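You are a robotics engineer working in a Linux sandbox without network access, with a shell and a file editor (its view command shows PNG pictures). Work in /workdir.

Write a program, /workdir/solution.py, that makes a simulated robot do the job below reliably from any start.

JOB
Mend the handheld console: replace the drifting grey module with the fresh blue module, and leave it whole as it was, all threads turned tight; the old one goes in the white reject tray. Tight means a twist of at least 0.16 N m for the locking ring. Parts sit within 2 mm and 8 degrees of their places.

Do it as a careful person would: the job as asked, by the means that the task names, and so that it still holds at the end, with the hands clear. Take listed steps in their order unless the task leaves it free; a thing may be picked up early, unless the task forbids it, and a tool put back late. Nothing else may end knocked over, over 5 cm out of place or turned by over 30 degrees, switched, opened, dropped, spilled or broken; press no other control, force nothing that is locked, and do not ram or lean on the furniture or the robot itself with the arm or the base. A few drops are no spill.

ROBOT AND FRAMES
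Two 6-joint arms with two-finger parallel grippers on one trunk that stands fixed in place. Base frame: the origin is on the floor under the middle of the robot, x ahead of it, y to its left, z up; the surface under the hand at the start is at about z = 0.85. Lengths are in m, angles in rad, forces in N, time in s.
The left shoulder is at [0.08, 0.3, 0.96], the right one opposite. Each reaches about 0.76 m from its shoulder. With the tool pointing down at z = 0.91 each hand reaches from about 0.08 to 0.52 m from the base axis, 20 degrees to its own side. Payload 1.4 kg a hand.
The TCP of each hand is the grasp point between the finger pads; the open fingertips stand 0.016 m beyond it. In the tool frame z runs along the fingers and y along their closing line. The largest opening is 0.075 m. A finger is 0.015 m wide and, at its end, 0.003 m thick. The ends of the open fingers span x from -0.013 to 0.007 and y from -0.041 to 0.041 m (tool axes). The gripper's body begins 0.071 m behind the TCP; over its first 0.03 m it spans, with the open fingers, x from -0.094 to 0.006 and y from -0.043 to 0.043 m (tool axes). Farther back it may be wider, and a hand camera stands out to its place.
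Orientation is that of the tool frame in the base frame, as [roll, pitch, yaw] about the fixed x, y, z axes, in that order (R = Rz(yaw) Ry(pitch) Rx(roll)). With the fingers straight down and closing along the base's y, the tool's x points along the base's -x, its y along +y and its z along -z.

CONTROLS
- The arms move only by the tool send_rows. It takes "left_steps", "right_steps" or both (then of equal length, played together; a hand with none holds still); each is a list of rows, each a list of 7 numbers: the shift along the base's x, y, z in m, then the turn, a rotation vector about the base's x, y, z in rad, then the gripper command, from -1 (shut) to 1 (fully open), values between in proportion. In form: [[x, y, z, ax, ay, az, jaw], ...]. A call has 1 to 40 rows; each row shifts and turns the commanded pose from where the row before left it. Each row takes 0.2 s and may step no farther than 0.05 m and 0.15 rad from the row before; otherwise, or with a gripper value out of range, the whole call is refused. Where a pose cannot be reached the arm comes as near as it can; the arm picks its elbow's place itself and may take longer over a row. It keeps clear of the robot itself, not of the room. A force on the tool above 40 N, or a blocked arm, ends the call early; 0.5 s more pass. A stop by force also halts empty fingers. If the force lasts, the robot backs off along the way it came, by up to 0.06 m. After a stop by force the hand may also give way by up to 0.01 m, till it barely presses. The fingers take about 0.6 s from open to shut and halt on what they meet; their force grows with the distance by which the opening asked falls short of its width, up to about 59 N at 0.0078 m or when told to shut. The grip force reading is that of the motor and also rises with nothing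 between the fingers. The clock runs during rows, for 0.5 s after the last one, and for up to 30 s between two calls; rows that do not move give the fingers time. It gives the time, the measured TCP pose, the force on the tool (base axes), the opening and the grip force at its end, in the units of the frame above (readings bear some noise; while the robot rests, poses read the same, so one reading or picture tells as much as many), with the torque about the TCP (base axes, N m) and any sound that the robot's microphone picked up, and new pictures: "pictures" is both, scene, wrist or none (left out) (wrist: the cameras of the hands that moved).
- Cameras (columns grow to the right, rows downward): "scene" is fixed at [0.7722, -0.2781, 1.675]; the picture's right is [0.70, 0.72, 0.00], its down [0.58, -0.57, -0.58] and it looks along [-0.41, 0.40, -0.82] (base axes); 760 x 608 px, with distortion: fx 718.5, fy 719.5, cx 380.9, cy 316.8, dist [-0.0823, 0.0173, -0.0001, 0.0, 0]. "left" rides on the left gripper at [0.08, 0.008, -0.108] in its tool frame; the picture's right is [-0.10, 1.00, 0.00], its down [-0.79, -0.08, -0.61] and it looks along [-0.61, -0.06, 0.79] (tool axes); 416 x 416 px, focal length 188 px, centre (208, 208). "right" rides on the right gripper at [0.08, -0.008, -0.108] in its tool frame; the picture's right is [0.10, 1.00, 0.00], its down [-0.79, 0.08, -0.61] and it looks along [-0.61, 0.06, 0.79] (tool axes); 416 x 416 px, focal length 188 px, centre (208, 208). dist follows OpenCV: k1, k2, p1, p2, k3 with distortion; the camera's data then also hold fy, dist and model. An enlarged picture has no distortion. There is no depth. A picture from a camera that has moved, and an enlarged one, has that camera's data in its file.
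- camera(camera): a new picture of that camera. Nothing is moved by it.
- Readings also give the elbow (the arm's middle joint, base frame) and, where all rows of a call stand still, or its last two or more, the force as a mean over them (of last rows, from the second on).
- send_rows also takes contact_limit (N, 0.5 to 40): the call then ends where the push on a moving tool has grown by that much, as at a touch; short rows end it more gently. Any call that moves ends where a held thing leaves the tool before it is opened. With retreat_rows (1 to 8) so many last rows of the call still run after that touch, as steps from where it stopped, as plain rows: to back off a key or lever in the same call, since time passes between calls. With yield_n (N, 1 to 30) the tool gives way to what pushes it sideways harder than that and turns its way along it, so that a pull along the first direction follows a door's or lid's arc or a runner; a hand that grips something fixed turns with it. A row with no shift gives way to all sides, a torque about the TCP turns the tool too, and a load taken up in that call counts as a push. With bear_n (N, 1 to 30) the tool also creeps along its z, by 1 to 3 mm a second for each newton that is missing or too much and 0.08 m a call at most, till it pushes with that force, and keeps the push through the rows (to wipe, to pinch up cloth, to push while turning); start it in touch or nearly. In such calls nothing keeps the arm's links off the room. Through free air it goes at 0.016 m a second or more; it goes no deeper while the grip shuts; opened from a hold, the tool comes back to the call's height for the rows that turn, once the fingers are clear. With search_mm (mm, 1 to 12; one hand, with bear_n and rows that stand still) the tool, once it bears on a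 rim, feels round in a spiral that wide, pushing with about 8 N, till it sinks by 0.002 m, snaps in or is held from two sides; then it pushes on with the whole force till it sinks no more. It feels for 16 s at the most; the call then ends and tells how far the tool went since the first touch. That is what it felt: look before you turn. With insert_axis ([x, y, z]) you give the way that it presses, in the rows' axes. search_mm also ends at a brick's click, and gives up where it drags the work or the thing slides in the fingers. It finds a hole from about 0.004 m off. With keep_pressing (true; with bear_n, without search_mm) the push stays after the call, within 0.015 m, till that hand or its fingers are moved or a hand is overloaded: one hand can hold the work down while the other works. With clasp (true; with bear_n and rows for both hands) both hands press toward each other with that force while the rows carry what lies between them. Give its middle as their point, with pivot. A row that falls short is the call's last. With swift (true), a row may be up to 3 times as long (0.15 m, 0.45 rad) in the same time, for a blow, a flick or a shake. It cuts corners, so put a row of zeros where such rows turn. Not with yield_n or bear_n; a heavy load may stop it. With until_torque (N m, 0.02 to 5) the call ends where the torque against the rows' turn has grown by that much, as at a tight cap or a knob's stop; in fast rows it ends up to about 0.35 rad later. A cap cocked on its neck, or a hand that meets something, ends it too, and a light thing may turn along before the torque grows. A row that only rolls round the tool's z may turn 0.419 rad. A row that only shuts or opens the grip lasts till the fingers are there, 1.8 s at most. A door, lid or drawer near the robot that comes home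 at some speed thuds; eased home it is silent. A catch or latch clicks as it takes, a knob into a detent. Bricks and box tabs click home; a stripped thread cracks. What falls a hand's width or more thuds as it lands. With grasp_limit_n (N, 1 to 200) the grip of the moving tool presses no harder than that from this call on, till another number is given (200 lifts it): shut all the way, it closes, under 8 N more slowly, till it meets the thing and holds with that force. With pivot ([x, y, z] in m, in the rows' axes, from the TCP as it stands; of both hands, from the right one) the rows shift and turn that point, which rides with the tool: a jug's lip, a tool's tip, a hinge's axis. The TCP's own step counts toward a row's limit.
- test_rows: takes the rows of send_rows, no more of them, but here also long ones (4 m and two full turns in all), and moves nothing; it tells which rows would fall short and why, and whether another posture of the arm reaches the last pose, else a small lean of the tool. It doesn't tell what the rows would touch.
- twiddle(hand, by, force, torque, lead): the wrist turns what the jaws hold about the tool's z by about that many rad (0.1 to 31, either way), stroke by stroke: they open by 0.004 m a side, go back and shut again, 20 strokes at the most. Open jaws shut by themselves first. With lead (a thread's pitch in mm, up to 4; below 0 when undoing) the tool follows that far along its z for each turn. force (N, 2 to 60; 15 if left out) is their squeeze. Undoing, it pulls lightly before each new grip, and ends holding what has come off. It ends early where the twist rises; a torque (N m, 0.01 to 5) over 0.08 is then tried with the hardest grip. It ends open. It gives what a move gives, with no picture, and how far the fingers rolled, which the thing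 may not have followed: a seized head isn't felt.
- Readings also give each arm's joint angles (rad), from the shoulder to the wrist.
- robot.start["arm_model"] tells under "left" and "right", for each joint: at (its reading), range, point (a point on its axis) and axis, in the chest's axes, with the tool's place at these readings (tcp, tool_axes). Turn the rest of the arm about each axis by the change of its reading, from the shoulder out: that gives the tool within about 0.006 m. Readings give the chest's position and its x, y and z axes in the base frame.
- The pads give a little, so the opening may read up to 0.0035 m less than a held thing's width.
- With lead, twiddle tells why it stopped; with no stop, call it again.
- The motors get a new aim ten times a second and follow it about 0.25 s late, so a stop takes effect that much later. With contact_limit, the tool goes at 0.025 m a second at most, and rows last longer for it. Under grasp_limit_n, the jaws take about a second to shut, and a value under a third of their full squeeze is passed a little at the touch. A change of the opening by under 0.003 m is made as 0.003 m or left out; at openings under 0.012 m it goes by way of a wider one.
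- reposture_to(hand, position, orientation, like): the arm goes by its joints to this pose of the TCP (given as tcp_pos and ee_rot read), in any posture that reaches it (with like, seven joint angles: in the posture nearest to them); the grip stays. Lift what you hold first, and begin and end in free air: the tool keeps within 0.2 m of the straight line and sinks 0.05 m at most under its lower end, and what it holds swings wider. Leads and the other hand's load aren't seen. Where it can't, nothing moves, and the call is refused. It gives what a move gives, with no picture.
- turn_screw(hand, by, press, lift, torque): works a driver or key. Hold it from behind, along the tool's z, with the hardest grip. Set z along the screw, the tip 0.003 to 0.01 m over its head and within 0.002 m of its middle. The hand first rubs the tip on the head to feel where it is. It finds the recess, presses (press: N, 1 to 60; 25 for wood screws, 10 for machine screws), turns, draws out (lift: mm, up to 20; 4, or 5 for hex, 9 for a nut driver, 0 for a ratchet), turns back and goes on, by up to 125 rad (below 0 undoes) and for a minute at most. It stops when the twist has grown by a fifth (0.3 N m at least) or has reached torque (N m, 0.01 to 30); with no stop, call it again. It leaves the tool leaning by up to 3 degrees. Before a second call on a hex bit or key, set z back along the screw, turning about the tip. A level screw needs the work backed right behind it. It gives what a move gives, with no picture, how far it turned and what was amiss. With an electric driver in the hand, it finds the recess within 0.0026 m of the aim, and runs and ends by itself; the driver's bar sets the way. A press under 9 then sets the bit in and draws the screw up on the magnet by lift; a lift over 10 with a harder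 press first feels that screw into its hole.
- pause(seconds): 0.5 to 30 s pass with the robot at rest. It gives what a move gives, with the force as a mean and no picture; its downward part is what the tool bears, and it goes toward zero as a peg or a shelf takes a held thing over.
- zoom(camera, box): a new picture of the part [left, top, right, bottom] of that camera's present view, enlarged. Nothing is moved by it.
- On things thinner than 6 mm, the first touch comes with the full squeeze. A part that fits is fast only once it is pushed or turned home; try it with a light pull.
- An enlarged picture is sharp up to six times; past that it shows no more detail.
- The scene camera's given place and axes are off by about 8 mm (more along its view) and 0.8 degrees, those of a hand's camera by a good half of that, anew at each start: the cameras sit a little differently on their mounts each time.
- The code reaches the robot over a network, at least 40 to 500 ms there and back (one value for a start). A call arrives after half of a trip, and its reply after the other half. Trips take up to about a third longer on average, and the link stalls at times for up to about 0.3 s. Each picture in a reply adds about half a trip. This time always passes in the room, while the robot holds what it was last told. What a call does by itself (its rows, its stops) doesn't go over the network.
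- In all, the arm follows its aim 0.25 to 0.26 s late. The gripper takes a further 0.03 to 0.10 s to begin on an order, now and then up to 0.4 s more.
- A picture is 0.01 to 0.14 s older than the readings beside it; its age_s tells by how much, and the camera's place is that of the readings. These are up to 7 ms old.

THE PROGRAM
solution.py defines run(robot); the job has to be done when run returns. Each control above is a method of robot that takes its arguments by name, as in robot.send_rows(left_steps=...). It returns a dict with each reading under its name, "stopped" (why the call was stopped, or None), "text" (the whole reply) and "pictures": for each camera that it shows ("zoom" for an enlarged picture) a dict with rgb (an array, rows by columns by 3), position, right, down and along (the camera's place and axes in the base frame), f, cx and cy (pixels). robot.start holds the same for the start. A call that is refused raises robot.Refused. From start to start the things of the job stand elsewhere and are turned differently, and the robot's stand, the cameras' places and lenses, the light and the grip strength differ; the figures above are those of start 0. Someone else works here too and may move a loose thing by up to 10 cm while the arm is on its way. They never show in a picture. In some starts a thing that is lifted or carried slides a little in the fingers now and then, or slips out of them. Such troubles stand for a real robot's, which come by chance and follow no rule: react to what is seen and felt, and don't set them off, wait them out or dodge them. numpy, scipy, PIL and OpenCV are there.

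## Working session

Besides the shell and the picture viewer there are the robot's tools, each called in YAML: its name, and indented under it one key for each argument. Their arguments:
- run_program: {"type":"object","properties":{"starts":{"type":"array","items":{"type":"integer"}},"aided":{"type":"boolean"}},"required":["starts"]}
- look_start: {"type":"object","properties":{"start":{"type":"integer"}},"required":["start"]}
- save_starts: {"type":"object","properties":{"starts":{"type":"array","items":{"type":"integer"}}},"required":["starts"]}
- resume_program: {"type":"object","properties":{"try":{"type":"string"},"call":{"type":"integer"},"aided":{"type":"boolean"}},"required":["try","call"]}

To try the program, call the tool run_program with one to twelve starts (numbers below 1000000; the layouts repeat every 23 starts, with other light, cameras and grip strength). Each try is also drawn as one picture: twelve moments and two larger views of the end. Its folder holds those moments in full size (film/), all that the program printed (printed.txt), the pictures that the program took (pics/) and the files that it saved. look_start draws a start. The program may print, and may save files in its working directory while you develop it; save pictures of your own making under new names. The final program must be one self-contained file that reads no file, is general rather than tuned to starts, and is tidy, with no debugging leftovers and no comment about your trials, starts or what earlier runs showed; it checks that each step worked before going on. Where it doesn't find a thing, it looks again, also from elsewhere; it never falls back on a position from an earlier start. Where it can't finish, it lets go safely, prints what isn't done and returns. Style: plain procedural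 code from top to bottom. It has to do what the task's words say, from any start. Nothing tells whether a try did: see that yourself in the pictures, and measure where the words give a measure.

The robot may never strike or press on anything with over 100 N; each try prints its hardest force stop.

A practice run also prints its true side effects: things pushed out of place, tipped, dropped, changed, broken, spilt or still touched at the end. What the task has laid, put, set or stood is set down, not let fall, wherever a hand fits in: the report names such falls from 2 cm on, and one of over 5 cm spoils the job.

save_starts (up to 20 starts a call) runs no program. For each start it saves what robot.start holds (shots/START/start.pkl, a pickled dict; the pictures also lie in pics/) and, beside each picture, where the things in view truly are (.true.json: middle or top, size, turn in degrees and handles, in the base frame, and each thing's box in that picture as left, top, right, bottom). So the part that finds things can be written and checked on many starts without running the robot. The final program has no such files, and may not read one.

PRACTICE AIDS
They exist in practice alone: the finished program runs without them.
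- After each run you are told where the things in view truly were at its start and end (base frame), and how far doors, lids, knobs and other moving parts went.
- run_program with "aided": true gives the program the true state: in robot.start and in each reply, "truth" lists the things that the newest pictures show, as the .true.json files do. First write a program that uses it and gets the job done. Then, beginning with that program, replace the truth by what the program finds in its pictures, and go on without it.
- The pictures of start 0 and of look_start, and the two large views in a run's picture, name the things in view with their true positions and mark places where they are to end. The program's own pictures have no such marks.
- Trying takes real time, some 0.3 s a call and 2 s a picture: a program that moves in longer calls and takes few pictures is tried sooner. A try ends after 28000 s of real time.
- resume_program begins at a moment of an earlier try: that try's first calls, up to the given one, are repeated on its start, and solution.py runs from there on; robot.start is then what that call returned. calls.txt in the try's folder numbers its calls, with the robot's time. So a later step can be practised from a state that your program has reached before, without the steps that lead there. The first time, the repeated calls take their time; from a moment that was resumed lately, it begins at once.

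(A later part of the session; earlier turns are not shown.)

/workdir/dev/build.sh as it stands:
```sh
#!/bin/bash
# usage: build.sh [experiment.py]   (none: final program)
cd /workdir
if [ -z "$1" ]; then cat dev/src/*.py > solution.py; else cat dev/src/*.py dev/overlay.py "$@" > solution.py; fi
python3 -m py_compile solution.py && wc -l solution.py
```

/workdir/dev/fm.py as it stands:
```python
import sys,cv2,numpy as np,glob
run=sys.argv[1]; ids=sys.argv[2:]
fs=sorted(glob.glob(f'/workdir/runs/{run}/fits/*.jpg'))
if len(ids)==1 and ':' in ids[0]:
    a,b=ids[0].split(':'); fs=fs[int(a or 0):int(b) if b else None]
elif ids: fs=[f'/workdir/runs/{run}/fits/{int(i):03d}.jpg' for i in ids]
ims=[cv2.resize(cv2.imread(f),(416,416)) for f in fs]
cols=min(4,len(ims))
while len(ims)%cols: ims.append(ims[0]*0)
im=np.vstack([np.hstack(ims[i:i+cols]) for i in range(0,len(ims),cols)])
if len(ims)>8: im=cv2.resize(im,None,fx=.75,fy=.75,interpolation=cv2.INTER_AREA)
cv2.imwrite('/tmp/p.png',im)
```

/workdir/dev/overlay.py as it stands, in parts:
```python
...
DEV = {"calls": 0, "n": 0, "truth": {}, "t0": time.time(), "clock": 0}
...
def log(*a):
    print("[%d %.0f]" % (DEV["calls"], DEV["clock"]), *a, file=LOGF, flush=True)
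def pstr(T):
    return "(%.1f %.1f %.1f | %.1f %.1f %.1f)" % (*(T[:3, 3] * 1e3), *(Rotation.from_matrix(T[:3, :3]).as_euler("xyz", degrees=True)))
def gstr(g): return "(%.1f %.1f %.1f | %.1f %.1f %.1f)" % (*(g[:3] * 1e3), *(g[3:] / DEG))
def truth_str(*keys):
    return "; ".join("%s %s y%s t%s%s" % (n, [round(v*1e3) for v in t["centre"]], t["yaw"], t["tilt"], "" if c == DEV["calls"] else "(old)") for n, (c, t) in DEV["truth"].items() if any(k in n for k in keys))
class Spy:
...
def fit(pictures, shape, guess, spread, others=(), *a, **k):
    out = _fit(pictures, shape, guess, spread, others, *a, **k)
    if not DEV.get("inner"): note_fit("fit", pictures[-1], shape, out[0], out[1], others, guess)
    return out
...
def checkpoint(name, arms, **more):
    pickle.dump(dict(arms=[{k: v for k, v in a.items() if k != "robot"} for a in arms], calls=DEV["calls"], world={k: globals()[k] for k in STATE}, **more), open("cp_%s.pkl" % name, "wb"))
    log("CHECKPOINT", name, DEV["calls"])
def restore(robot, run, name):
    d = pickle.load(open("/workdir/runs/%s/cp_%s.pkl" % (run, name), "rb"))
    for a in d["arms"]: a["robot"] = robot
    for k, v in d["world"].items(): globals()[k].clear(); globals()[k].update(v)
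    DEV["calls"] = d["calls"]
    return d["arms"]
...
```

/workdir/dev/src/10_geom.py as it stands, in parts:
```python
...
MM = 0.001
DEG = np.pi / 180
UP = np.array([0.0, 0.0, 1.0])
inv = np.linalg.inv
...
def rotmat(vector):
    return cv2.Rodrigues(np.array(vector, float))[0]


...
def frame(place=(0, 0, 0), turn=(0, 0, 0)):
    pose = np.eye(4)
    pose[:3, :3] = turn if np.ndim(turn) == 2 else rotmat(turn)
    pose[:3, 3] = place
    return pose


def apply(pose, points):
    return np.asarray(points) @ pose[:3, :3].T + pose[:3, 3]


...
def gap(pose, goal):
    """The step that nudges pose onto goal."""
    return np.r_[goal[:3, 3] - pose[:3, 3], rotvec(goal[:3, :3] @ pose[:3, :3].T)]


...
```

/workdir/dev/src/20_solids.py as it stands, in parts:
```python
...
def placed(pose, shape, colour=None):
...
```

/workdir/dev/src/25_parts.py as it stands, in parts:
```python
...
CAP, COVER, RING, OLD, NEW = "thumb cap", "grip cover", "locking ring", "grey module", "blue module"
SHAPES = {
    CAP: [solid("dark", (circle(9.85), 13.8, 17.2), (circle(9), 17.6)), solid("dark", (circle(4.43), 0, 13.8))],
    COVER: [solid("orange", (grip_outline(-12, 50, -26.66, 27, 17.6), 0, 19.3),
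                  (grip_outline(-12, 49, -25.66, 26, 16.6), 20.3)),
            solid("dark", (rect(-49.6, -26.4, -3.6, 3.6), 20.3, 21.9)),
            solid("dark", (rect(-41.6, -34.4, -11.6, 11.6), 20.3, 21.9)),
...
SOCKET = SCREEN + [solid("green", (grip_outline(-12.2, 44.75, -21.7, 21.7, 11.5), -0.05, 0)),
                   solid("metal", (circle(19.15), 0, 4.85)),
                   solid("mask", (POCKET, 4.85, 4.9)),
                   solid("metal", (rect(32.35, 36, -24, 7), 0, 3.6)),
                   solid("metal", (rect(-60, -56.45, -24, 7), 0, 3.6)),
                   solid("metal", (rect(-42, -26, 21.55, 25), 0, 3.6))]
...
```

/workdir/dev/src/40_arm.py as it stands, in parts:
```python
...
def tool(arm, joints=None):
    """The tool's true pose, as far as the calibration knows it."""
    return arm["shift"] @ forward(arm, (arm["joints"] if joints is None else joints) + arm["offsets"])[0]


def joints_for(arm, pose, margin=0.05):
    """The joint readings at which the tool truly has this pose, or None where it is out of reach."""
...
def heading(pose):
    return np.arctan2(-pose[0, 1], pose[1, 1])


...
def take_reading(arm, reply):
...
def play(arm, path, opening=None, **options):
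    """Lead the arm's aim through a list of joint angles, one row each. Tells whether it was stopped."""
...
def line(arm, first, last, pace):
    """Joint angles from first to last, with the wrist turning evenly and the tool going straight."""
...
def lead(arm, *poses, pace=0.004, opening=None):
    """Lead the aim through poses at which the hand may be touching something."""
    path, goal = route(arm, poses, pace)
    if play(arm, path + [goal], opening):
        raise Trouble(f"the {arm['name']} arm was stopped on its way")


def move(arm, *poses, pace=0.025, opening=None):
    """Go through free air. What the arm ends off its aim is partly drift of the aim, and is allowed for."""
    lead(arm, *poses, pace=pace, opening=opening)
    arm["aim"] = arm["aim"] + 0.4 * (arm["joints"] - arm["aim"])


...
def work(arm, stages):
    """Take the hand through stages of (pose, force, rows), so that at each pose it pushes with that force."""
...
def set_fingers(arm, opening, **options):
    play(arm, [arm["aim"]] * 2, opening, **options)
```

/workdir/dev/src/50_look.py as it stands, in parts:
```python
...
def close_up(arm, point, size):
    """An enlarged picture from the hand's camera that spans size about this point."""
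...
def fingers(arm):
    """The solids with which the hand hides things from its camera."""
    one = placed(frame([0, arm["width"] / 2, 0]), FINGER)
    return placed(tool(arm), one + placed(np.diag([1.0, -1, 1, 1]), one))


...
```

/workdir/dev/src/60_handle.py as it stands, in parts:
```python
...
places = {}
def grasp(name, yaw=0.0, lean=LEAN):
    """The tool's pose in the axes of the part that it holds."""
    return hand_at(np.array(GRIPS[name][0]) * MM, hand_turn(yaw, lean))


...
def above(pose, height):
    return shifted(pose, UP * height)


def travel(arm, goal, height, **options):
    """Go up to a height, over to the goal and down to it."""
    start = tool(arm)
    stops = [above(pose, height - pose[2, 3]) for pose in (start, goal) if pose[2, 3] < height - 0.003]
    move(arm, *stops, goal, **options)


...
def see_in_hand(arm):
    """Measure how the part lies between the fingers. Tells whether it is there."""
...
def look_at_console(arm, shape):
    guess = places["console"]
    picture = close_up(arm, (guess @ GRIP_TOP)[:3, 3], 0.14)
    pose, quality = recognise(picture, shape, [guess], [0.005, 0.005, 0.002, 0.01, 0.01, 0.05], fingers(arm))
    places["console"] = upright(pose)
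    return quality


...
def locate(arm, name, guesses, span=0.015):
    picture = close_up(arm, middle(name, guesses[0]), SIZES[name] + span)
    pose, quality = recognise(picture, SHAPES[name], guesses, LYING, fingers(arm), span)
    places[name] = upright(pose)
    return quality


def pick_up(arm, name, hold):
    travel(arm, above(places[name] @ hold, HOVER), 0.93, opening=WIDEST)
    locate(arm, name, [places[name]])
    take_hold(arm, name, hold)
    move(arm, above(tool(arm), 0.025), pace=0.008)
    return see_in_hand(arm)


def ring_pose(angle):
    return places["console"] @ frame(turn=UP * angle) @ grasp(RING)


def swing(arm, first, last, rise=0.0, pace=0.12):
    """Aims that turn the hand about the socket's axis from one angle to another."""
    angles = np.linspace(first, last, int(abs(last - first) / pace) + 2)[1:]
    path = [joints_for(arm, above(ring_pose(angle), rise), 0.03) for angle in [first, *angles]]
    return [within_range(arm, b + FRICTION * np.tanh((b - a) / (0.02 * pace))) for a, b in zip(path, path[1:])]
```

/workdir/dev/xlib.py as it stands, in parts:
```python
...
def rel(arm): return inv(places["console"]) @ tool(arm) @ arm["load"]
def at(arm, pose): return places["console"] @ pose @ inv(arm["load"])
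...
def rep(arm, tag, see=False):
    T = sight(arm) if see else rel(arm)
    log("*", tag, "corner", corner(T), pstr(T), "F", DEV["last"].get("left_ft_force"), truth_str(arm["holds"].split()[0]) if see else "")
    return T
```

```bash
cd /workdir; cat runs/029_start0/log.txt | cut -c1-170 | grep -v "move l"; python3 dev/fm.py 029_start0 2:10
```

```text
[134 252]   fit#1 bluemodule q=0.84 (429.6 110.6 880.7 | -5.5 -5.6 0.5) d(-0.2 0.0 0.1 | -0.0 0.1 -0.1)
[135 252]   fit#2 SOCKET q=0.95 (426.7 113.9 864.1 | 0.2 0.1 0.4) d(0.9 0.3 -0.9 | 0.2 0.1 0.1)
[135 252] * hover corner [ 2.9 -3.3 14.5] (2.8 -3.3 16.6 | -5.6 -5.8 0.1) F None fresh blue module [435, 108, 891] y-90.0 t8
[136 259] * flat corner [-3.5  2.2  1.1] (-3.6 2.1 0.9 | 0.4 0.9 -0.2) F [-1.4, 0.0, 4.4] 
[137 262]    >> None heard: snap
[137 262] * push corner [-5.9  2.5 -5.4] (-5.9 2.4 -5.8 | 0.6 1.2 -0.2) F [-0.9, -0.4, 24.4] 
[138 265] * pushed corner [-1.4  0.4  0.6] (-1.4 0.4 0.6 | -0.1 0.2 -0.2) F [-4.6, 2.4, -1.5] 
[141 268]   rec#3 shape15 q=0.93 (426.4 113.4 863.7 | 0.2 0.2 0.4) d(-0.4 -0.4 -0.4 | -0.0 0.1 -0.0)
[142 268]   rec#4 bluemodule q=0.56 (425.7 113.4 864.4 | 0.1 -0.3 0.0) d(-0.7 0.0 0.7 | 0.1 -0.3 -0.3)
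[142 268] module (-0.7 0.0 0.7 | 0.0 0.0 -0.3) fresh blue module [432, 111, 875] y-90.0 t0
[144 273]   rec#5 lockingring q=0.80 (396.8 431.0 849.3 | 0.8 0.4 -1.1) d(-0.2 0.8 -0.7 | 0.8 0.4 -1.4)
[148 278]   fit#6 lockingring q=0.84 (396.8 430.6 873.6 | 0.7 0.2 -1.0) d(0.3 -0.8 1.3 | 0.9 0.1 -0.0)
[148 278] ring w 0.0443 (0.3 -0.8 1.3 | 0.9 0.1 -0.0)
[149 283] CHECKPOINT ring 149
[151 284]   fit#7 lockingring q=0.74 (425.1 114.9 876.7 | 0.3 0.2 0.2) d(-0.2 0.0 0.2 | 0.3 0.0 -0.1)
[152 284]   fit#8 SOCKET q=0.99 (426.7 114.2 863.5 | 0.2 0.3 0.3) d(0.3 0.8 -0.2 | 0.2 0.3 -0.0)
[152 284] * hover 0 0 corner [-1.6  0.8 13.2] (-1.6 0.7 13.2 | 0.2 -0.0 -0.2) F None locking ring [430, 113, 885] y-30.0 t0
[153 287] * down corner [0.2 0.  1.2] (0.2 0.0 1.2 | 0.2 -0.0 0.2) F [2.7, -2.3, 4.2] 
[155 289]   fit#9 lockingring q=0.81 (426.8 113.9 865.0 | 0.0 0.1 0.1) d(-0.0 0.0 -0.0 | -0.4 -0.1 -0.0)
[156 289]   fit#10 SOCKET q=1.00 (426.4 114.1 863.9 | 0.5 0.1 0.4) d(-0.2 -0.1 0.4 | 0.3 -0.2 0.1)
[156 289] * light corner [ 0.4 -0.2  1. ] (0.3 -0.2 1.1 | -0.4 -0.0 -0.3) F None locking ring [432, 112, 874] y-30.0 t0
[157 291] * out corner [ 2.3 -1.1 12.7] (2.3 -1.1 12.8 | -0.2 -0.5 0.1) F [2.6, -0.4, 0.6] 
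[159 292]   fit#11 lockingring q=0.78 (427.0 114.6 876.6 | 0.9 -0.0 0.5) d(0.0 0.0 -0.0 | 0.4 -0.2 -0.0)
[160 292]   fit#12 SOCKET q=0.98 (426.4 113.9 863.9 | 0.5 0.4 0.4) d(-0.0 -0.2 0.0 | 0.1 0.3 -0.0)
[160 292] * hover 1 0 corner [ 0.5  0.8 12.7] (0.5 0.8 12.7 | 0.4 -0.4 0.1) F None locking ring [432, 113, 885] y-30.0 t0
[161 296] * down corner [0.3 0.4 0.9] (0.2 0.3 0.8 | 0.2 0.1 -0.3) F [-2.3, 0.8, 1.7] 
[163 297]   fit#13 lockingring q=0.79 (426.9 114.2 865.3 | 0.3 0.1 0.4) d(0.1 0.0 -0.0 | -0.2 -0.6 -0.0)
[164 297]   fit#14 SOCKET q=0.99 (426.5 114.4 864.1 | 0.6 0.2 0.5) d(0.1 0.5 0.2 | 0.1 -0.2 0.1)
[164 297] * light corner [ 0.4 -0.2  1.1] (0.4 -0.2 1.1 | -0.3 -0.1 -0.1) F None locking ring [432, 112, 874] y-30.0 t0
[165 299] * out corner [ 1.7 -0.1 12.7] (1.7 -0.1 12.8 | -0.3 -0.3 0.0) F [2.8, -1.4, 0.6] 
[167 300]   fit#15 lockingring q=0.77 (427.5 114.7 875.8 | 0.5 -0.3 0.8) d(0.0 0.0 -0.0 | 0.2 -0.2 0.3)
[168 300]   fit#16 SOCKET q=0.98 (426.4 114.3 863.7 | 0.6 0.4 0.4) d(-0.2 -0.1 -0.4 | 0.0 0.2 -0.1)
[168 300] * hover 0 1 corner [ 1.   0.5 11.9] (1.0 0.6 12.0 | -0.2 -0.7 0.4) F None locking ring [432, 113, 884] y-30.0 t0
[169 304] * down corner [-0.6  1.5  4.1] (-0.6 1.4 4.0 | 0.2 0.0 -0.1) F [1.1, -0.2, 4.1] 
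[171 305]   fit#17 lockingring q=0.71 (426.2 115.7 868.0 | 0.4 -0.1 0.2) d(0.2 -0.0 -0.2 | -0.1 -0.6 -0.2)
[172 305]   fit#18 SOCKET q=1.00 (426.4 114.5 863.7 | 0.7 0.2 0.4) d(0.1 0.3 -0.1 | 0.1 -0.2 -0.0)
[172 305] * light corner [-0.2  1.3  4.2] (-0.2 1.3 4.3 | -0.3 -0.3 -0.2) F None locking ring [431, 114, 877] y-30.0 t1
[173 307] * out corner [ 0.8  1.3 13.8] (0.8 1.3 13.9 | -0.2 -0.2 0.1) F [1.1, -1.8, 1.5] 
[175 308]   fit#19 lockingring q=0.69 (424.8 116.1 874.7 | 0.9 0.6 0.4) d(-0.0 -0.0 0.1 | 0.1 0.4 -0.0)
[176 308]   fit#20 SOCKET q=0.98 (426.2 113.8 863.7 | 0.6 0.3 0.3) d(-0.2 -0.7 0.0 | -0.1 0.2 -0.1)
[176 308] * hover -1.5 0 corner [-1.4  2.4 11. ] (-1.4 2.4 10.9 | 0.3 0.3 0.1) F None locking ring [430, 115, 883] y-30.0 t1
[177 312] * down corner [-1.3  1.4  4.2] (-1.3 1.5 4.1 | 0.2 0.2 0.2) F [2.1, -1.6, 3.5] 
[179 313]   fit#21 lockingring q=0.74 (424.9 114.8 868.1 | 0.2 -0.2 0.4) d(-0.0 0.0 -0.0 | -0.4 -0.3 0.0)
[180 313]   fit#22 SOCKET q=1.00 (425.6 113.5 863.9 | 0.7 0.2 0.2) d(-0.6 -0.3 0.2 | 0.1 -0.2 -0.1)
[180 313] * light corner [-0.8  1.3  4. ] (-0.7 1.3 4.2 | -0.5 -0.4 0.1) F None locking ring [430, 114, 877] y-30.0 t0
[181 315] * out corner [-0.1  0.4 13.8] (-0.1 0.4 13.9 | 0.0 -0.5 0.0) F [-0.8, 0.8, 0.4] 
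[183 316]   fit#23 lockingring q=0.77 (424.8 113.1 876.8 | 1.0 0.5 0.3) d(-0.2 -0.0 0.2 | 0.2 0.4 0.2)
[184 316]   fit#24 SOCKET q=1.00 (425.6 112.9 863.9 | 0.7 0.5 0.3) d(0.0 -0.6 0.0 | 0.0 0.3 0.0)
[184 316] * hover 0 -2 corner [-0.9  0.4 13. ] (-0.9 0.4 12.9 | 0.3 0.0 0.1) F None locking ring [430, 113, 885] y-30.0 t1
[185 320] * down corner [-0.7 -0.9  3.9] (-0.7 -0.8 3.8 | 0.2 0.4 0.0) F [2.3, -0.5, 5.4] 
[187 321]   fit#25 lockingring q=0.73 (425.4 111.8 868.0 | 0.6 -0.0 0.2) d(0.2 -0.0 -0.2 | -0.2 -0.5 -0.1)
[188 321]   fit#26 SOCKET q=0.99 (425.9 113.2 863.8 | 0.8 0.2 0.3) d(0.3 0.3 -0.1 | 0.1 -0.2 -0.0)
[188 321] * light corner [-0.5 -1.4  4.1] (-0.6 -1.4 4.2 | -0.1 -0.3 -0.1) F None locking ring [431, 111, 877] y-30.0 t1
[189 323] * out corner [ 1.9 -1.9 14.3] (1.9 -1.9 14.4 | 0.0 -0.5 0.0) F [0.1, 1.6, 0.3] 
```

```bash
cd /workdir; cat >> dev/xlib.py <<'EOF'
def rtilt(x, y, z, tilt, yaw=0):
    low = np.array([-19.5, 0, 0]) * MM
    turn = rotmat(np.array([0, -tilt, 0]) * DEG)
    return frame(low + np.array([x, y, z]) * MM - turn @ low, turn @ rotmat(UP * yaw * DEG))
EOF
cat > dev/x8.py <<'EOF'
def run(robot):
    robot = Spy(robot); DEV["keep"] = False
    left, right = restore(robot, "029_start0", "ring")
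    errs = [(1.5, 0), (0, 1.5), (-1.5, 0), (0, -2), (1.5, 1.5), (-1.5, -1.5), (0, 0)]
    for trial, (dx, dy) in enumerate(errs):
        move(left, at(left, rtilt(-1.5, 0, 10, 5)), pace=0.008)
        rep(left, "hover %s %s" % (dx, dy), True)
        P = lambda x, z, t: at(left, rtilt(x + dx, dy, z, t))
        work(left, [(P(-1.5, 6, 5), (0, 0, 0), 4), (P(-1.5, 2, 5), (0, 0, 0), 4), (P(-1.5, 2, 5), (0, 0, -3), 3)]); rep(left, "down")
        work(left, [(P(0, 1.5, 5), (3, 0, -3), 6)]); rep(left, "slid")
        work(left, [(P(0, 1.5, 0), (2, 0, -3), 6), (P(0, 1, 0), (0, 0, -2), 3)]); rep(left, "flat", True)
        if trial < len(errs) - 1: lead(left, at(left, rtilt(0, 0, 12, 0)))
    checkpoint("ringon", (left, right))
    lo, hi = -55 * DEG, 35 * DEG
    set_fingers(left, 0.062)
    play(left, swing(left, 0, hi))
    for i in range(5):
        set_fingers(left, 0)
        for a in np.arange(hi, lo + 0.05, -0.12):
            s = play(left, swing(left, a, a - 0.12, pace=0.025), until_torque=0.3)
            log("stroke", i, round(a / DEG), round(np.degrees(heading(tool(left))), 1), left["twist"], pstr(rel(left)), s)
            if s or abs(left["twist"]) > 0.4: break
        if s or abs(left["twist"]) > 0.4: break
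        set_fingers(left, 0.062)
        play(left, swing(left, lo, hi))
    robot.camera(camera="scene"); log(truth_str("ring", "handheld"))
    print("done", time.time() - DEV["t0"])
EOF
dev/build.sh dev/xlib.py dev/x8.py
```

```text
1000 solution.py
```

resume_program:
  try: "029_start0"
  call: 149
  aided: true

```text
start 0: the program ran to its end; ended at 509 s after 143 calls; force stops 0; side effects: handheld is still touched; handheld ring is still touched; picture: runs/030_start0/film.png
truly, at the start (base frame, m): fresh blue module middle [0.521, 0.292, 0.861], turned 77.0 degrees; console grip cover middle [0.42, 0.111, 0.874], turned -90.0 degrees; console thumb cap middle [0.432, 0.111, 0.887], turned -90.0 degrees; white reject tray top [0.41, -0.185, 0.854], turned -90.0 degrees; spares tray middle [0.41, 0.225, 0.853], turned -90.0 degrees; white reject tray middle [0.41, -0.185, 0.853], turned -90.0 degrees; rubber stamp middle [0.615, 0.335, 0.889], turned -90.0 degrees; board brush middle [0.595, -0.2, 0.867], turned -10.0 degrees; repair ticket middle [0.587, 0.45, 0.85], turned -90.0 degrees; sponge middle [0.6, 0.17, 0.866]; handheld console middle [0.42, 0.02, 0.873], turned -90.0 degrees; ink pad middle [0.7, 0.445, 0.858], turned -90.0 degrees; flux-stained main board middle [0.613, -0.05, 0.854], turned -90.0 degrees; scrap tray middle [0.72, 0.25, 0.867], turned -90.0 degrees; worn joystick module middle [0.723, 0.272, 0.863], turned -90.0 degrees; new joystick module middle [0.696, 0.16, 0.863], turned -90.0 degrees
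truly, at the end (base frame, m): fresh blue module middle [0.433, 0.112, 0.875], turned -89.0 degrees; locking ring middle [0.433, 0.113, 0.872], turned -122.0 degrees; console grip cover middle [0.401, 0.338, 0.86], turned -90.0 degrees; drifting grey module middle [0.332, 0.009, 0.861], turned -89.0 degrees; white reject tray top [0.41, -0.185, 0.854], turned -90.0 degrees; handheld console middle [0.422, 0.022, 0.873], turned -89.0 degrees; spares tray middle [0.41, 0.225, 0.853], turned -90.0 degrees; sponge middle [0.6, 0.17, 0.866]; white reject tray middle [0.41, -0.185, 0.853], turned -90.0 degrees; flux-stained main board middle [0.613, -0.05, 0.854], turned -90.0 degrees; board tray middle [0.655, -0.05, 0.856], turned -90.0 degrees; board brush middle [0.595, -0.2, 0.867], turned -10.0 degrees; new joystick module middle [0.696, 0.122, 0.863], turned -90.0 degrees; new joystick module middle [0.696, 0.084, 0.863], turned -90.0 degrees; new joystick module middle [0.696, 0.16, 0.863], turned -90.0 degrees; unsoldered main board middle [0.701, -0.05, 0.854], turned -90.0 degrees
done 306.1877455711365
```

```bash
cd /workdir; cat runs/030_start0/log.txt | cut -c1-150 | grep -v "move l" | grep -v "fit#"
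```

```text
[152 284] * hover 1.5 0 corner [-1.7  1.4  9.5] (-1.7 1.4 10.4 | -0.2 -4.8 0.1) F None locking ring [429, 114, 883] y-30.0 t5
[153 288] * down corner [-0.   0.   1.7] (-0.1 0.0 2.6 | -0.1 -5.0 0.1) F [1.2, -0.3, 3.3] 
[154 290] * slid corner [1.7 1.8 1.7] (1.7 1.9 2.5 | 0.4 -4.9 0.1) F [-0.9, -0.9, 2.9] 
[157 293] * flat corner [ 0.4 -0.1  0.9] (0.3 -0.2 0.9 | -0.3 0.2 -0.6) F None locking ring [431, 112, 874] y-30.0 t0
[161 296] * hover 0 1.5 corner [-1.   1.1 10.5] (-1.0 1.1 11.5 | 0.2 -5.6 0.3) F None locking ring [429, 114, 884] y-29.0 t5
[162 300] * down corner [-1.9  2.1  2.5] (-2.0 2.0 3.4 | 0.2 -4.9 -0.2) F [0.2, -0.7, 0.5] 
[163 302] * slid corner [2.4 1.6 1.1] (2.4 1.6 2.1 | 0.0 -5.2 0.1) F [0.0, -0.8, 2.9] 
[166 305] * flat corner [ 0.4 -0.1  0.9] (0.3 -0.3 0.9 | -0.4 0.4 -0.7) F None locking ring [431, 112, 874] y-30.0 t0
[170 309] * hover -1.5 0 corner [-1.8  1.6 10.2] (-1.8 1.7 11.1 | 1.0 -5.6 0.5) F None locking ring [429, 114, 883] y-29.0 t5
[171 312] * down corner [-3.3  1.   4.9] (-3.4 1.0 5.8 | 0.3 -5.1 -0.2) F [1.7, -1.7, 4.3] 
[172 315] * slid corner [2.3 1.3 1.4] (2.3 1.3 2.3 | 0.5 -5.4 0.3) F [-2.7, 1.1, 1.9] 
[175 317] * flat corner [ 0.5 -0.1  0.9] (0.3 -0.2 0.9 | -0.4 0.3 -0.8) F None locking ring [432, 112, 874] y-30.0 t0
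[179 321] * hover 0 -2 corner [-2.3  2.   9.7] (-2.3 2.0 10.7 | -0.2 -4.9 0.3) F None locking ring [428, 115, 883] y-29.0 t5
[180 325] * down corner [-1.4 -2.1  3.8] (-1.5 -2.2 4.7 | 0.2 -5.1 -0.1) F [-1.1, 1.1, 2.9] 
[181 327] * slid corner [ 1.  -0.8  4. ] (1.0 -0.8 4.9 | 0.4 -5.3 0.0) F [1.7, -2.2, 4.3] 
[184 330] * flat corner [ 0.  -2.   4.3] (-0.0 -2.0 4.3 | 0.9 -0.6 -0.3) F None locking ring [431, 111, 877] y-30.0 t1
[188 333] * hover 1.5 1.5 corner [-1.2  1.1  9.2] (-1.2 1.1 10.1 | -0.0 -4.9 -0.1) F None locking ring [429, 114, 882] y-30.0 t5
[189 337] * down corner [-1.   0.7  2.3] (-1.0 0.6 3.2 | -0.1 -4.8 -0.1) F [0.9, -1.0, 1.7] 
[190 339] * slid corner [1.5 2.4 1.6] (1.4 2.4 2.4 | 0.3 -4.4 -0.1) F [-2.1, 0.4, 1.2] 
[193 342] * flat corner [ 0.4 -0.1  1.1] (0.2 -0.2 1.1 | -0.3 0.3 -0.8) F None locking ring [431, 113, 874] y-30.0 t0
[197 346] * hover -1.5 -1.5 corner [ 0.5 -1.  10.2] (0.5 -0.9 11.0 | 0.6 -5.5 0.4) F None locking ring [430, 112, 883] y-30.0 t5
[198 350] * down corner [-3.7 -0.5  4.9] (-3.8 -0.6 5.8 | 0.0 -4.9 -0.4) F [-1.6, 1.5, 2.5] 
[199 352] * slid corner [1.7 0.5 4.3] (1.7 0.6 5.2 | 0.6 -5.5 0.3) F [-0.7, 0.3, 1.8] 
[202 354] * flat corner [ 0.4 -0.1  0.9] (0.3 -0.2 0.9 | -0.5 0.4 -0.7) F None locking ring [431, 113, 874] y-30.0 t0
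[206 358] * hover 0 0 corner [-2.   0.8 10. ] (-2.0 0.9 11.0 | 0.3 -5.4 0.3) F None locking ring [428, 114, 883] y-30.0 t5
[207 362] * down corner [-2.2  0.5  2.4] (-2.3 0.4 3.2 | 0.2 -4.8 -0.2) F [0.9, -0.6, 2.5] 
[208 364] * slid corner [2.4 1.5 1.7] (2.5 1.6 2.5 | 0.5 -5.1 0.4) F [0.4, -1.0, 2.7] 
[211 366] * flat corner [ 0.4 -0.1  1. ] (0.3 -0.2 1.0 | -0.4 0.2 -0.6) F None locking ring [431, 113, 874] y-30.0 t0
[211 366] CHECKPOINT ringon 211
[215 373] stroke 0 35 28.7 0.04 (1.4 -0.0 2.5 | -0.0 0.6 27.6) False
[216 375] stroke 0 28 22.3 0.1 (1.7 0.3 2.5 | -0.2 0.3 21.2) False
[217 377] stroke 0 21 15.2 0.1 (1.9 0.3 2.6 | -0.3 0.4 14.0) False
[218 378] stroke 0 14 8.1 0.1 (1.9 0.1 2.2 | -0.2 0.4 7.0) False
[219 380] stroke 0 7 1.3 0.08 (1.8 -0.2 2.3 | -0.2 0.5 0.2) False
[220 382] stroke 0 1 -5.6 0.04 (1.3 -1.0 2.3 | -0.3 0.2 -6.7) False
[221 383] stroke 0 -6 -12.7 0.12 (1.5 -0.3 2.1 | -0.2 0.5 -13.8) False
[222 385] stroke 0 -13 -19.5 0.08 (1.3 -0.5 2.1 | -0.2 0.4 -20.6) False
[223 387] stroke 0 -20 -26.0 0.08 (1.2 -0.8 2.0 | -0.2 0.5 -27.1) False
[224 388] stroke 0 -27 -33.2 0.04 (0.9 -1.0 2.0 | -0.1 0.5 -34.3) False
[225 390] stroke 0 -34 -40.2 0.11 (0.9 -1.0 1.7 | -0.1 0.5 -41.4) False
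[226 392] stroke 0 -41 -46.9 0.11 (0.7 -1.2 1.7 | -0.0 0.5 -48.0) False
[227 393] stroke 0 -48 -53.8 0.12 (0.5 -0.9 1.3 | -0.0 0.8 -55.0) False
[231 402] stroke 1 35 29.1 0.09 (2.1 0.7 2.4 | -0.1 0.4 28.0) False
[232 404] stroke 1 28 22.2 0.09 (2.0 0.1 2.3 | -0.2 0.2 21.1) False
[233 405] stroke 1 21 15.1 0.09 (2.0 -0.5 2.5 | -0.1 0.2 14.0) False
[234 407] stroke 1 14 8.3 0.11 (1.8 -0.8 2.4 | -0.1 0.4 7.1) False
[235 408] stroke 1 7 1.6 0.08 (1.9 -0.7 2.6 | -0.2 0.2 0.5) False
[236 410] stroke 1 1 -5.5 0.08 (2.0 -0.3 2.3 | -0.2 0.3 -6.6) False
[237 412] stroke 1 -6 -12.3 0.09 (2.0 -0.3 2.2 | -0.2 0.4 -13.4) False
[238 414] stroke 1 -13 -19.4 0.08 (2.0 -0.9 2.2 | -0.1 0.4 -20.5) False
[239 415] stroke 1 -20 -26.2 0.1 (1.7 -0.7 1.9 | -0.2 0.4 -27.4) False
[240 417] stroke 1 -27 -33.2 0.11 (1.5 -0.8 1.8 | -0.0 0.3 -34.3) False
[241 418] stroke 1 -34 -40.1 0.1 (1.5 -1.0 1.9 | 0.0 0.5 -41.2) False
[242 420] stroke 1 -41 -46.6 0.05 (1.3 -1.1 1.6 | 0.1 0.7 -47.7) False
[243 422] stroke 1 -48 -53.7 0.09 (0.6 -1.1 1.5 | -0.0 0.8 -54.8) False
[247 430] stroke 2 35 29.6 0.08 (3.0 1.0 2.2 | -0.1 0.2 28.5) False
[248 432] stroke 2 28 22.4 0.07 (3.1 0.5 2.3 | -0.1 0.3 21.3) False
[249 434] stroke 2 21 15.4 0.06 (2.6 -0.3 2.0 | -0.3 0.1 14.3) False
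[250 435] stroke 2 14 8.6 0.09 (3.3 -0.0 2.3 | -0.3 0.1 7.5) False
[251 437] stroke 2 7 1.7 0.16 (3.7 0.2 1.9 | -0.2 0.1 0.6) False
[252 439] stroke 2 1 -5.4 0.09 (3.6 -0.3 1.9 | -0.1 0.0 -6.5) False
[253 440] stroke 2 -6 -11.8 0.09 (2.9 -0.8 1.9 | -0.1 0.1 -13.0) False
[254 442] stroke 2 -13 -19.1 0.08 (3.2 -0.6 1.8 | -0.1 0.1 -20.2) False
[255 444] stroke 2 -20 -26.1 0.09 (2.8 -1.0 1.7 | -0.1 0.1 -27.2) False
[256 445] stroke 2 -27 -32.9 0.11 (2.7 -1.4 1.5 | -0.1 0.3 -34.1) False
[257 447] stroke 2 -34 -39.7 0.1 (2.4 -1.7 1.5 | -0.0 0.3 -40.8) False
[258 449] stroke 2 -41 -46.3 0.07 (1.9 -1.7 1.2 | 0.1 0.2 -47.5) False
[259 450] stroke 2 -48 -53.6 0.16 (1.6 -1.7 0.9 | 0.0 0.4 -54.7) False
[263 459] stroke 3 35 29.3 0.07 (2.6 1.2 1.7 | 0.1 0.1 28.1) False
[264 461] stroke 3 28 22.6 0.07 (2.8 1.2 1.7 | 0.1 0.0 21.5) False
[265 463] stroke 3 21 15.5 0.08 (2.9 0.9 1.5 | 0.1 0.1 14.4) False
[266 465] stroke 3 14 8.3 0.02 (2.9 0.5 1.4 | -0.1 0.0 7.2) False
[267 466] stroke 3 7 1.7 0.08 (3.1 0.5 1.6 | -0.1 0.1 0.6) False
[268 468] stroke 3 1 -4.9 0.12 (2.9 0.1 1.7 | -0.1 0.1 -6.1) False
[269 470] stroke 3 -6 -11.9 0.05 (2.8 -0.2 1.7 | -0.0 0.0 -13.1) False
[270 471] stroke 3 -13 -19.1 0.12 (2.9 -0.3 1.6 | 0.1 0.0 -20.3) False
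[271 473] stroke 3 -20 -25.8 0.08 (2.5 -0.5 1.4 | 0.1 0.2 -26.9) False
[272 475] stroke 3 -27 -32.8 0.08 (2.2 -0.7 1.4 | 0.2 0.3 -33.9) False
[273 476] stroke 3 -34 -40.2 0.11 (2.0 -0.9 1.1 | 0.2 0.4 -41.3) False
[274 478] stroke 3 -41 -46.7 0.11 (1.7 -0.9 1.0 | 0.3 0.6 -47.8) False
[275 480] stroke 3 -48 -53.7 0.05 (1.1 -1.0 0.6 | 0.2 0.5 -54.8) False
[279 489] stroke 4 35 29.7 0.09 (3.5 1.6 2.6 | 0.1 -0.1 28.5) False
[280 490] stroke 4 28 22.6 0.07 (3.8 1.5 2.7 | 0.2 0.1 21.5) False
[281 492] stroke 4 21 15.8 0.12 (3.9 1.2 2.8 | -0.1 -0.3 14.7) False
[282 494] stroke 4 14 8.7 0.11 (4.1 1.1 2.8 | -0.1 -0.4 7.6) False
[283 495] stroke 4 7 2.0 0.05 (4.1 0.7 2.5 | -0.2 -0.3 0.8) False
[284 497] stroke 4 1 -4.7 0.07 (3.8 0.3 2.4 | -0.1 -0.3 -5.8) False
[285 499] stroke 4 -6 -11.8 0.13 (3.9 -0.0 2.5 | -0.0 -0.0 -12.9) False
[286 500] stroke 4 -13 -18.9 0.1 (3.6 -0.6 2.3 | 0.0 -0.1 -20.0) False
[287 502] stroke 4 -20 -25.3 0.16 (3.7 -0.8 2.1 | 0.0 -0.1 -26.4) False
[288 504] stroke 4 -27 -31.8 0.22 (3.3 -1.2 1.9 | 0.1 -0.1 -32.9) False
[289 505] stroke 4 -34 -38.2 0.27 (2.9 -1.2 1.8 | 0.2 -0.0 -39.3) False
[290 507] stroke 4 -41 -44.8 0.38 (2.7 -1.5 1.7 | 0.2 -0.1 -45.9) False
[291 509]    >> stopped in row 5 (left hand): the torque grew by the amount asked; the commanded pose is now the measured one stopped in row 5 (left h
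[291 509] stroke 4 -48 -47.7 0.09 (2.8 -2.1 2.1 | 0.2 0.1 -48.8) True
[292 509] locking ring [433, 113, 872] y-122.0 t0; handheld console [422, 22, 873] y-89.0 t0
```

```bash
cd /workdir; cat > dev/x9.py <<'EOF'
def run(robot):
    robot = Spy(robot); DEV["keep"] = False
    left, right = restore(robot, "030_start0", "ringon"); DEV["calls"] = 291
    take_reading(left, robot.start); left["aim"] = left["joints"]
    lo, hi = -55 * DEG, 35 * DEG
    def turn(a0, a1, tag):
        step = 0.08 * np.sign(a1 - a0)
        for a in np.arange(a0, a1, step):
            s = play(left, swing(left, a, a + step, pace=0.025))
            log(tag, round(np.degrees(heading(tool(left))), 1), left["twist"])
    set_fingers(left, 0.062); play(left, swing(left, -48 * DEG, -20 * DEG)); set_fingers(left, 0)
    turn(-20 * DEG, 25 * DEG, "loosen")
    turn(25 * DEG, -20 * DEG, "tighten")
    robot.camera(camera="scene"); log(truth_str("ring", "handheld"))
    set_fingers(left, 0.062); play(left, swing(left, -20 * DEG, hi)); set_fingers(left, 0)
    turn(hi, lo, "over")
    robot.camera(camera="scene"); log(truth_str("ring", "handheld"))
    print("done", time.time() - DEV["t0"])
EOF
dev/build.sh dev/xlib.py dev/x9.py
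```

```text
991 solution.py
```

resume_program:
  try: "030_start0"
  call: 291
  aided: true

```text
start 0: the program ran to its end; ended at 579 s after 48 calls; force stops 0; side effects: handheld worn on the floor; handheld was pushed out of place; handheld ring is still touched; picture: runs/031_start0/film.png
truly, at the start (base frame, m): fresh blue module middle [0.521, 0.292, 0.861], turned 77.0 degrees; console grip cover middle [0.42, 0.111, 0.874], turned -90.0 degrees; console thumb cap middle [0.432, 0.111, 0.887], turned -90.0 degrees; white reject tray top [0.41, -0.185, 0.854], turned -90.0 degrees; spares tray middle [0.41, 0.225, 0.853], turned -90.0 degrees; white reject tray middle [0.41, -0.185, 0.853], turned -90.0 degrees; rubber stamp middle [0.615, 0.335, 0.889], turned -90.0 degrees; board brush middle [0.595, -0.2, 0.867], turned -10.0 degrees; repair ticket middle [0.587, 0.45, 0.85], turned -90.0 degrees; sponge middle [0.6, 0.17, 0.866]; handheld console middle [0.42, 0.02, 0.873], turned -90.0 degrees; ink pad middle [0.7, 0.445, 0.858], turned -90.0 degrees; flux-stained main board middle [0.613, -0.05, 0.854], turned -90.0 degrees; scrap tray middle [0.72, 0.25, 0.867], turned -90.0 degrees; worn joystick module middle [0.723, 0.272, 0.863], turned -90.0 degrees; new joystick module middle [0.696, 0.16, 0.863], turned -90.0 degrees
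truly, at the end (base frame, m): locking ring middle [0.436, 0.111, 0.872], turned 148.0 degrees; console grip cover middle [0.401, 0.338, 0.86], turned -90.0 degrees; white reject tray top [0.41, -0.185, 0.854], turned -90.0 degrees; handheld console middle [0.344, 0.121, 0.873], turned -179.0 degrees; spares tray middle [0.41, 0.225, 0.853], turned -90.0 degrees; white reject tray middle [0.41, -0.185, 0.853], turned -90.0 degrees; sponge middle [0.6, 0.17, 0.866]; flux-stained main board middle [0.613, -0.05, 0.854], turned -90.0 degrees; board tray middle [0.655, -0.05, 0.856], turned -90.0 degrees; board brush middle [0.595, -0.2, 0.867], turned -10.0 degrees; new joystick module middle [0.696, 0.122, 0.863], turned -90.0 degrees; new joystick module middle [0.696, 0.084, 0.863], turned -90.0 degrees; new joystick module middle [0.696, 0.16, 0.863], turned -90.0 degrees; unsoldered main board middle [0.701, -0.05, 0.854], turned -90.0 degrees; rubber stamp middle [0.615, 0.335, 0.889], turned -90.0 degrees; parts tray middle [0.72, 0.12, 0.861], turned -90.0 degrees
done 360.7154772281647
```

```bash
cd /workdir; cat runs/031_start0/log.txt | cut -c1-150 | grep -v "move l" | grep -v "fit#" | sed 's/^\[[0-9 ]*\]//' | tr '\n' ';'
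```

```text
 loosen -17.3 -0.28; loosen -12.8 -0.37; loosen -7.7 -0.25; loosen -3.0 -0.22; loosen 1.8 -0.14; loosen 6.8 -0.11; loosen 11.7 -0.1; loosen 13.9 -0.43; loosen 18.2 -0.42; loosen 22.1 -0.57; tighten 19.9 0.1; tighten 15.2 0.14; tighten 10.9 0.1; tighten 6.7 0.17; tighten 2.5 0.12; tighten -2.0 0.24; tighten -6.3 0.24; tighten -10.5 0.24; tighten -15.1 0.34; tighten -19.4 0.29; locking ring [441, 113, 872] y-121.0 t0; handheld console [422, 24, 873] y-95.0 t0; over 31.8 0.3; over 27.5 0.37; over 22.9 0.35; over 18.2 0.31; over 14.0 0.34; over 9.6 0.36; over 5.3 0.48; over 0.9 0.42; over -3.5 0.44; over -8.0 0.46;    >> None heard: thud; over -14.7 0.23; over -19.4 0.18; over -23.8 0.18; over -28.6 0.21; over -33.3 0.18; over -37.8 0.24; over -43.0 0.12; over -47.2 0.13; over -51.7 0.18; over -56.7 0.16; locking ring [436, 111, 872] y148.0 t0; handheld console [344, 121, 873] y-179.0 t0;
```

View /workdir/runs/031_start0/film.png

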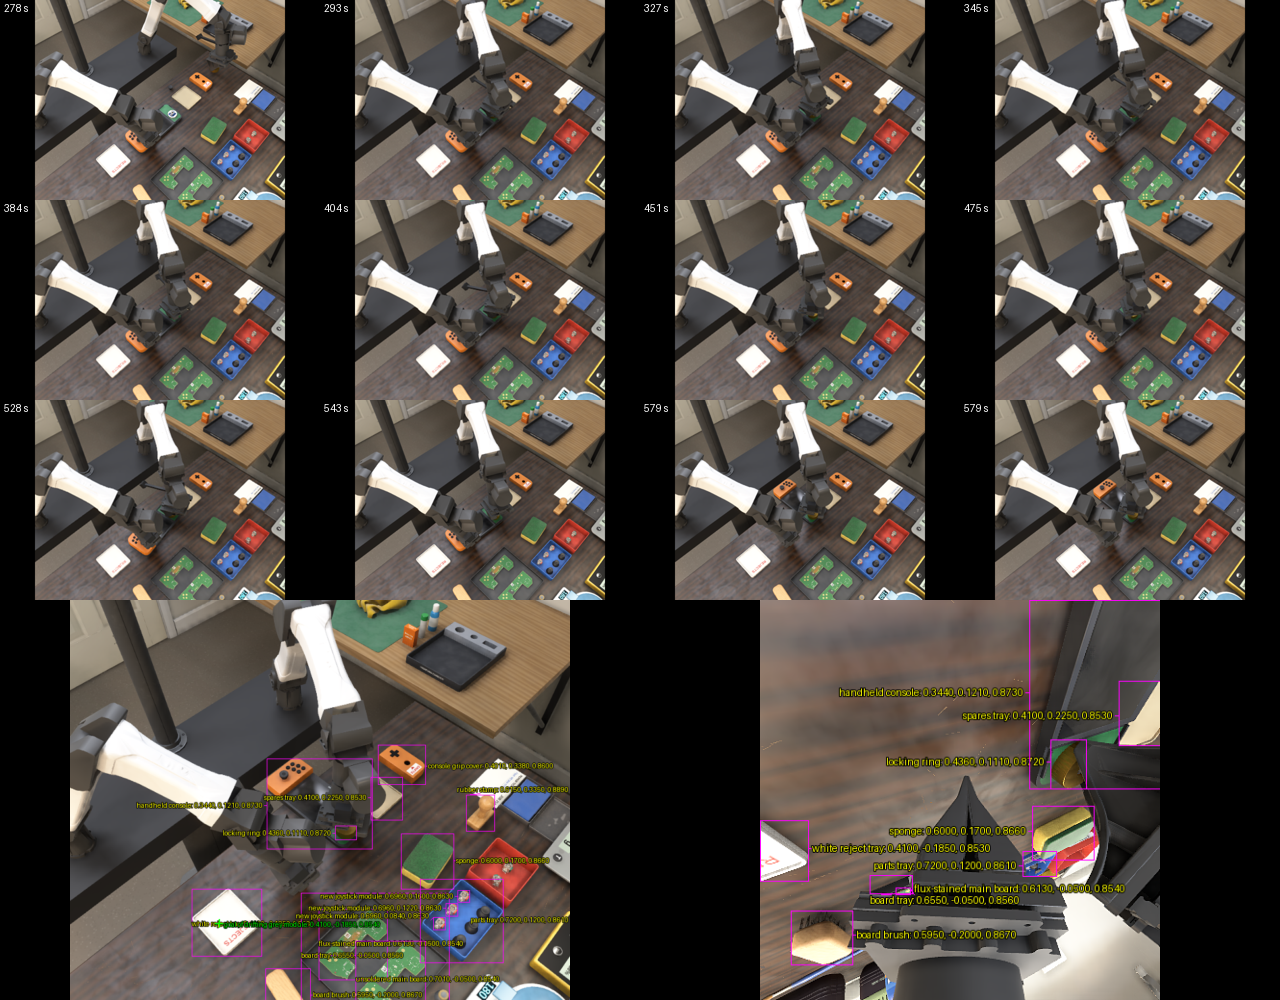

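```bash
cd /workdir; grep -n "stroke\|back" runs/023_start0/log.txt | cut -c1-120; sed -n '285,296p' runs/031_start0/calls.txt | cut -c1-330
```

```text
28:[56 100] stroke 0 0.044 -0.05 (-0.1 0.1 1.2 | -0.1 0.5 0.3)
29:[58 104] back (0.8 -1.6 0.8 | -0.1 -0.0 -0.0)
30:[60 110] stroke 1 0.044 -0.07 (1.0 0.7 0.1 | 0.0 0.7 0.5)
31:[62 114] back (0.9 -1.2 -0.4 | 0.2 0.1 -0.2)
32:[64 120] stroke 2 0.0443 -0.07 (0.9 0.5 -0.0 | -0.1 0.6 0.6)
33:[66 124] back (1.2 -2.4 0.4 | 0.1 0.2 -0.2)
34:[68 130] stroke 3 0.0443 -0.05 (1.6 1.3 0.5 | 0.1 0.1 0.2)
35:[70 134] back (0.1 -2.1 -0.8 | -0.1 0.0 -0.2)
36:[72 140] stroke 4 0.0443 0.0 (1.0 0.1 -0.2 | 0.7 0.5 0.2)
285 499.2 s send_rows
286 500.9 s send_rows
287 502.6 s send_rows
288 504.2 s send_rows
289 505.9 s send_rows
290 507.6 s send_rows
291 509.4 s send_rows
292 510.7 s send_rows
293 512.3 s send_rows
294 513.6 s send_rows
295 515.1 s send_rows
296 516.5 s send_rows
```

```bash
cd /workdir; cat > dev/x10.py <<'EOF'
def screw_on(arm):
    lo, hi = -55 * DEG, 35 * DEG
    twists, at = [], 0.0
    for stroke in range(12):
        set_fingers(arm, 0.062)
        play(arm, swing(arm, at, hi))
        set_fingers(arm, 0)
        angles = np.linspace(hi, lo, 12)
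        for first, at in zip(angles, angles[1:]):
            play(arm, swing(arm, first, at, pace=0.05))
            twists.append(arm["twist"])
            if len(twists) > 6 and np.mean(twists[-2:]) - np.median(twists[:-2]) > 0.22:
                log("twists", twists); return at
def run(robot):
    robot = Spy(robot); DEV["keep"] = False
    left, right = restore(robot, "030_start0", "ringon")
    a = screw_on(left)
    set_fingers(left, 0.062); left["holds"] = None
    move(left, above(ring_pose(a), 0.035), pace=0.008); move(left, above(ring_pose(0), 0.035))
    look_at_console(left, SOCKET + SHAPES[RING]); locate(left, RING, [places["console"]]); log("ring", pstr(inv(places["console"]) @ places[RING]), truth_str("ring", "handheld"))
    pick_up(left, COVER, grasp(COVER)); log("cover w", left["width"], gstr(gap(np.eye(4), grasp(COVER) @ left["load"])))
    travel(left, at(left, frame([0, 0, 0.03])), 0.92)
    checkpoint("cover", (left, right))
    def sight2(tag):
        see_in_hand(left); guess = places["console"]
        picture = close_up(left, apply(guess, [-0.012, 0, 0]), 0.14)
        others = fingers(left) + placed(tool(left) @ left["load"], SHAPES[COVER], "mask")
        places["console"] = fit([picture], SOCKET + SHAPES[RING], guess, [0.003, 0.003, 0.001, 0.01, 0.01, 0.03], others, reach=3 * MM)[0]
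        log("*", tag, pstr(rel(left)), truth_str("cover", "handheld"))
    sight2("high")
    for dx, dy, yaw in [(0, 0, 0), (1, 0, 0), (0, 1, 0), (-1, 0, 0), (0, -1, 0), (0, 0, 1.5), (2, 2, 0)]:
        P = lambda z: at(left, frame(np.array([dx, dy, z]) * MM, UP * yaw * DEG))
        move(left, P(12), pace=0.008); log("try", dx, dy, yaw, pstr(rel(left)))
        work(left, [(P(2), (0, 0, 0), 6), (P(2), (0, 0, -4), 3), (P(2), (0, 0, -2), 2)]); log("down", pstr(rel(left)))
        see_in_hand(left); log("   ", truth_str("cover", "handheld"))
        lead(left, P(12))
    log("right", DEV["last"].get("right_ft_force"), DEV["last"].get("right_tcp_pos"))
    play(left, line(left, left["aim"], joints_for(left, P(-10)), 0.002), contact_limit=3)
    log("right", DEV["last"].get("right_ft_force"), DEV["last"].get("right_tcp_pos"), DEV["last"]["text"][-400:])
    print("done", time.time() - DEV["t0"])
EOF
dev/build.sh dev/xlib.py dev/x10.py
```

```text
1013 solution.py
```

resume_program:
  try: "030_start0"
  call: 211
  aided: true

```text
start 0: the program ran to its end; ended at 533 s after 112 calls; force stops 0; side effects: handheld is still touched; handheld cover is still touched; picture: runs/032_start0/film.png
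truly, at the start (base frame, m): fresh blue module middle [0.521, 0.292, 0.861], turned 77.0 degrees; console grip cover middle [0.42, 0.111, 0.874], turned -90.0 degrees; console thumb cap middle [0.432, 0.111, 0.887], turned -90.0 degrees; white reject tray top [0.41, -0.185, 0.854], turned -90.0 degrees; spares tray middle [0.41, 0.225, 0.853], turned -90.0 degrees; white reject tray middle [0.41, -0.185, 0.853], turned -90.0 degrees; rubber stamp middle [0.615, 0.335, 0.889], turned -90.0 degrees; board brush middle [0.595, -0.2, 0.867], turned -10.0 degrees; repair ticket middle [0.587, 0.45, 0.85], turned -90.0 degrees; sponge middle [0.6, 0.17, 0.866]; handheld console middle [0.42, 0.02, 0.873], turned -90.0 degrees; ink pad middle [0.7, 0.445, 0.858], turned -90.0 degrees; flux-stained main board middle [0.613, -0.05, 0.854], turned -90.0 degrees; scrap tray middle [0.72, 0.25, 0.867], turned -90.0 degrees; worn joystick module middle [0.723, 0.272, 0.863], turned -90.0 degrees; new joystick module middle [0.696, 0.16, 0.863], turned -90.0 degrees
truly, at the end (base frame, m): fresh blue module middle [0.433, 0.113, 0.875], turned -90.0 degrees; locking ring middle [0.433, 0.114, 0.872], turned -120.0 degrees; console grip cover middle [0.422, 0.114, 0.886], turned -90.0 degrees; drifting grey module middle [0.332, 0.009, 0.861], turned -89.0 degrees; white reject tray top [0.41, -0.185, 0.854], turned -90.0 degrees; handheld console middle [0.421, 0.023, 0.873], turned -90.0 degrees; spares tray middle [0.41, 0.225, 0.853], turned -90.0 degrees; white reject tray middle [0.41, -0.185, 0.853], turned -90.0 degrees; flux-stained main board middle [0.613, -0.05, 0.854], turned -90.0 degrees; sponge middle [0.6, 0.17, 0.866]; board tray middle [0.655, -0.05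, 0.856], turned -90.0 degrees; board brush middle [0.595, -0.2, 0.867], turned -10.0 degrees; unsoldered main board middle [0.701, -0.05, 0.854], turned -90.0 degrees; new joystick module middle [0.696, 0.122, 0.863], turned -90.0 degrees; new joystick module middle [0.696, 0.084, 0.863], turned -90.0 degrees; new joystick module middle [0.696, 0.16, 0.863], turned -90.0 degrees
done 270.3725891113281
```

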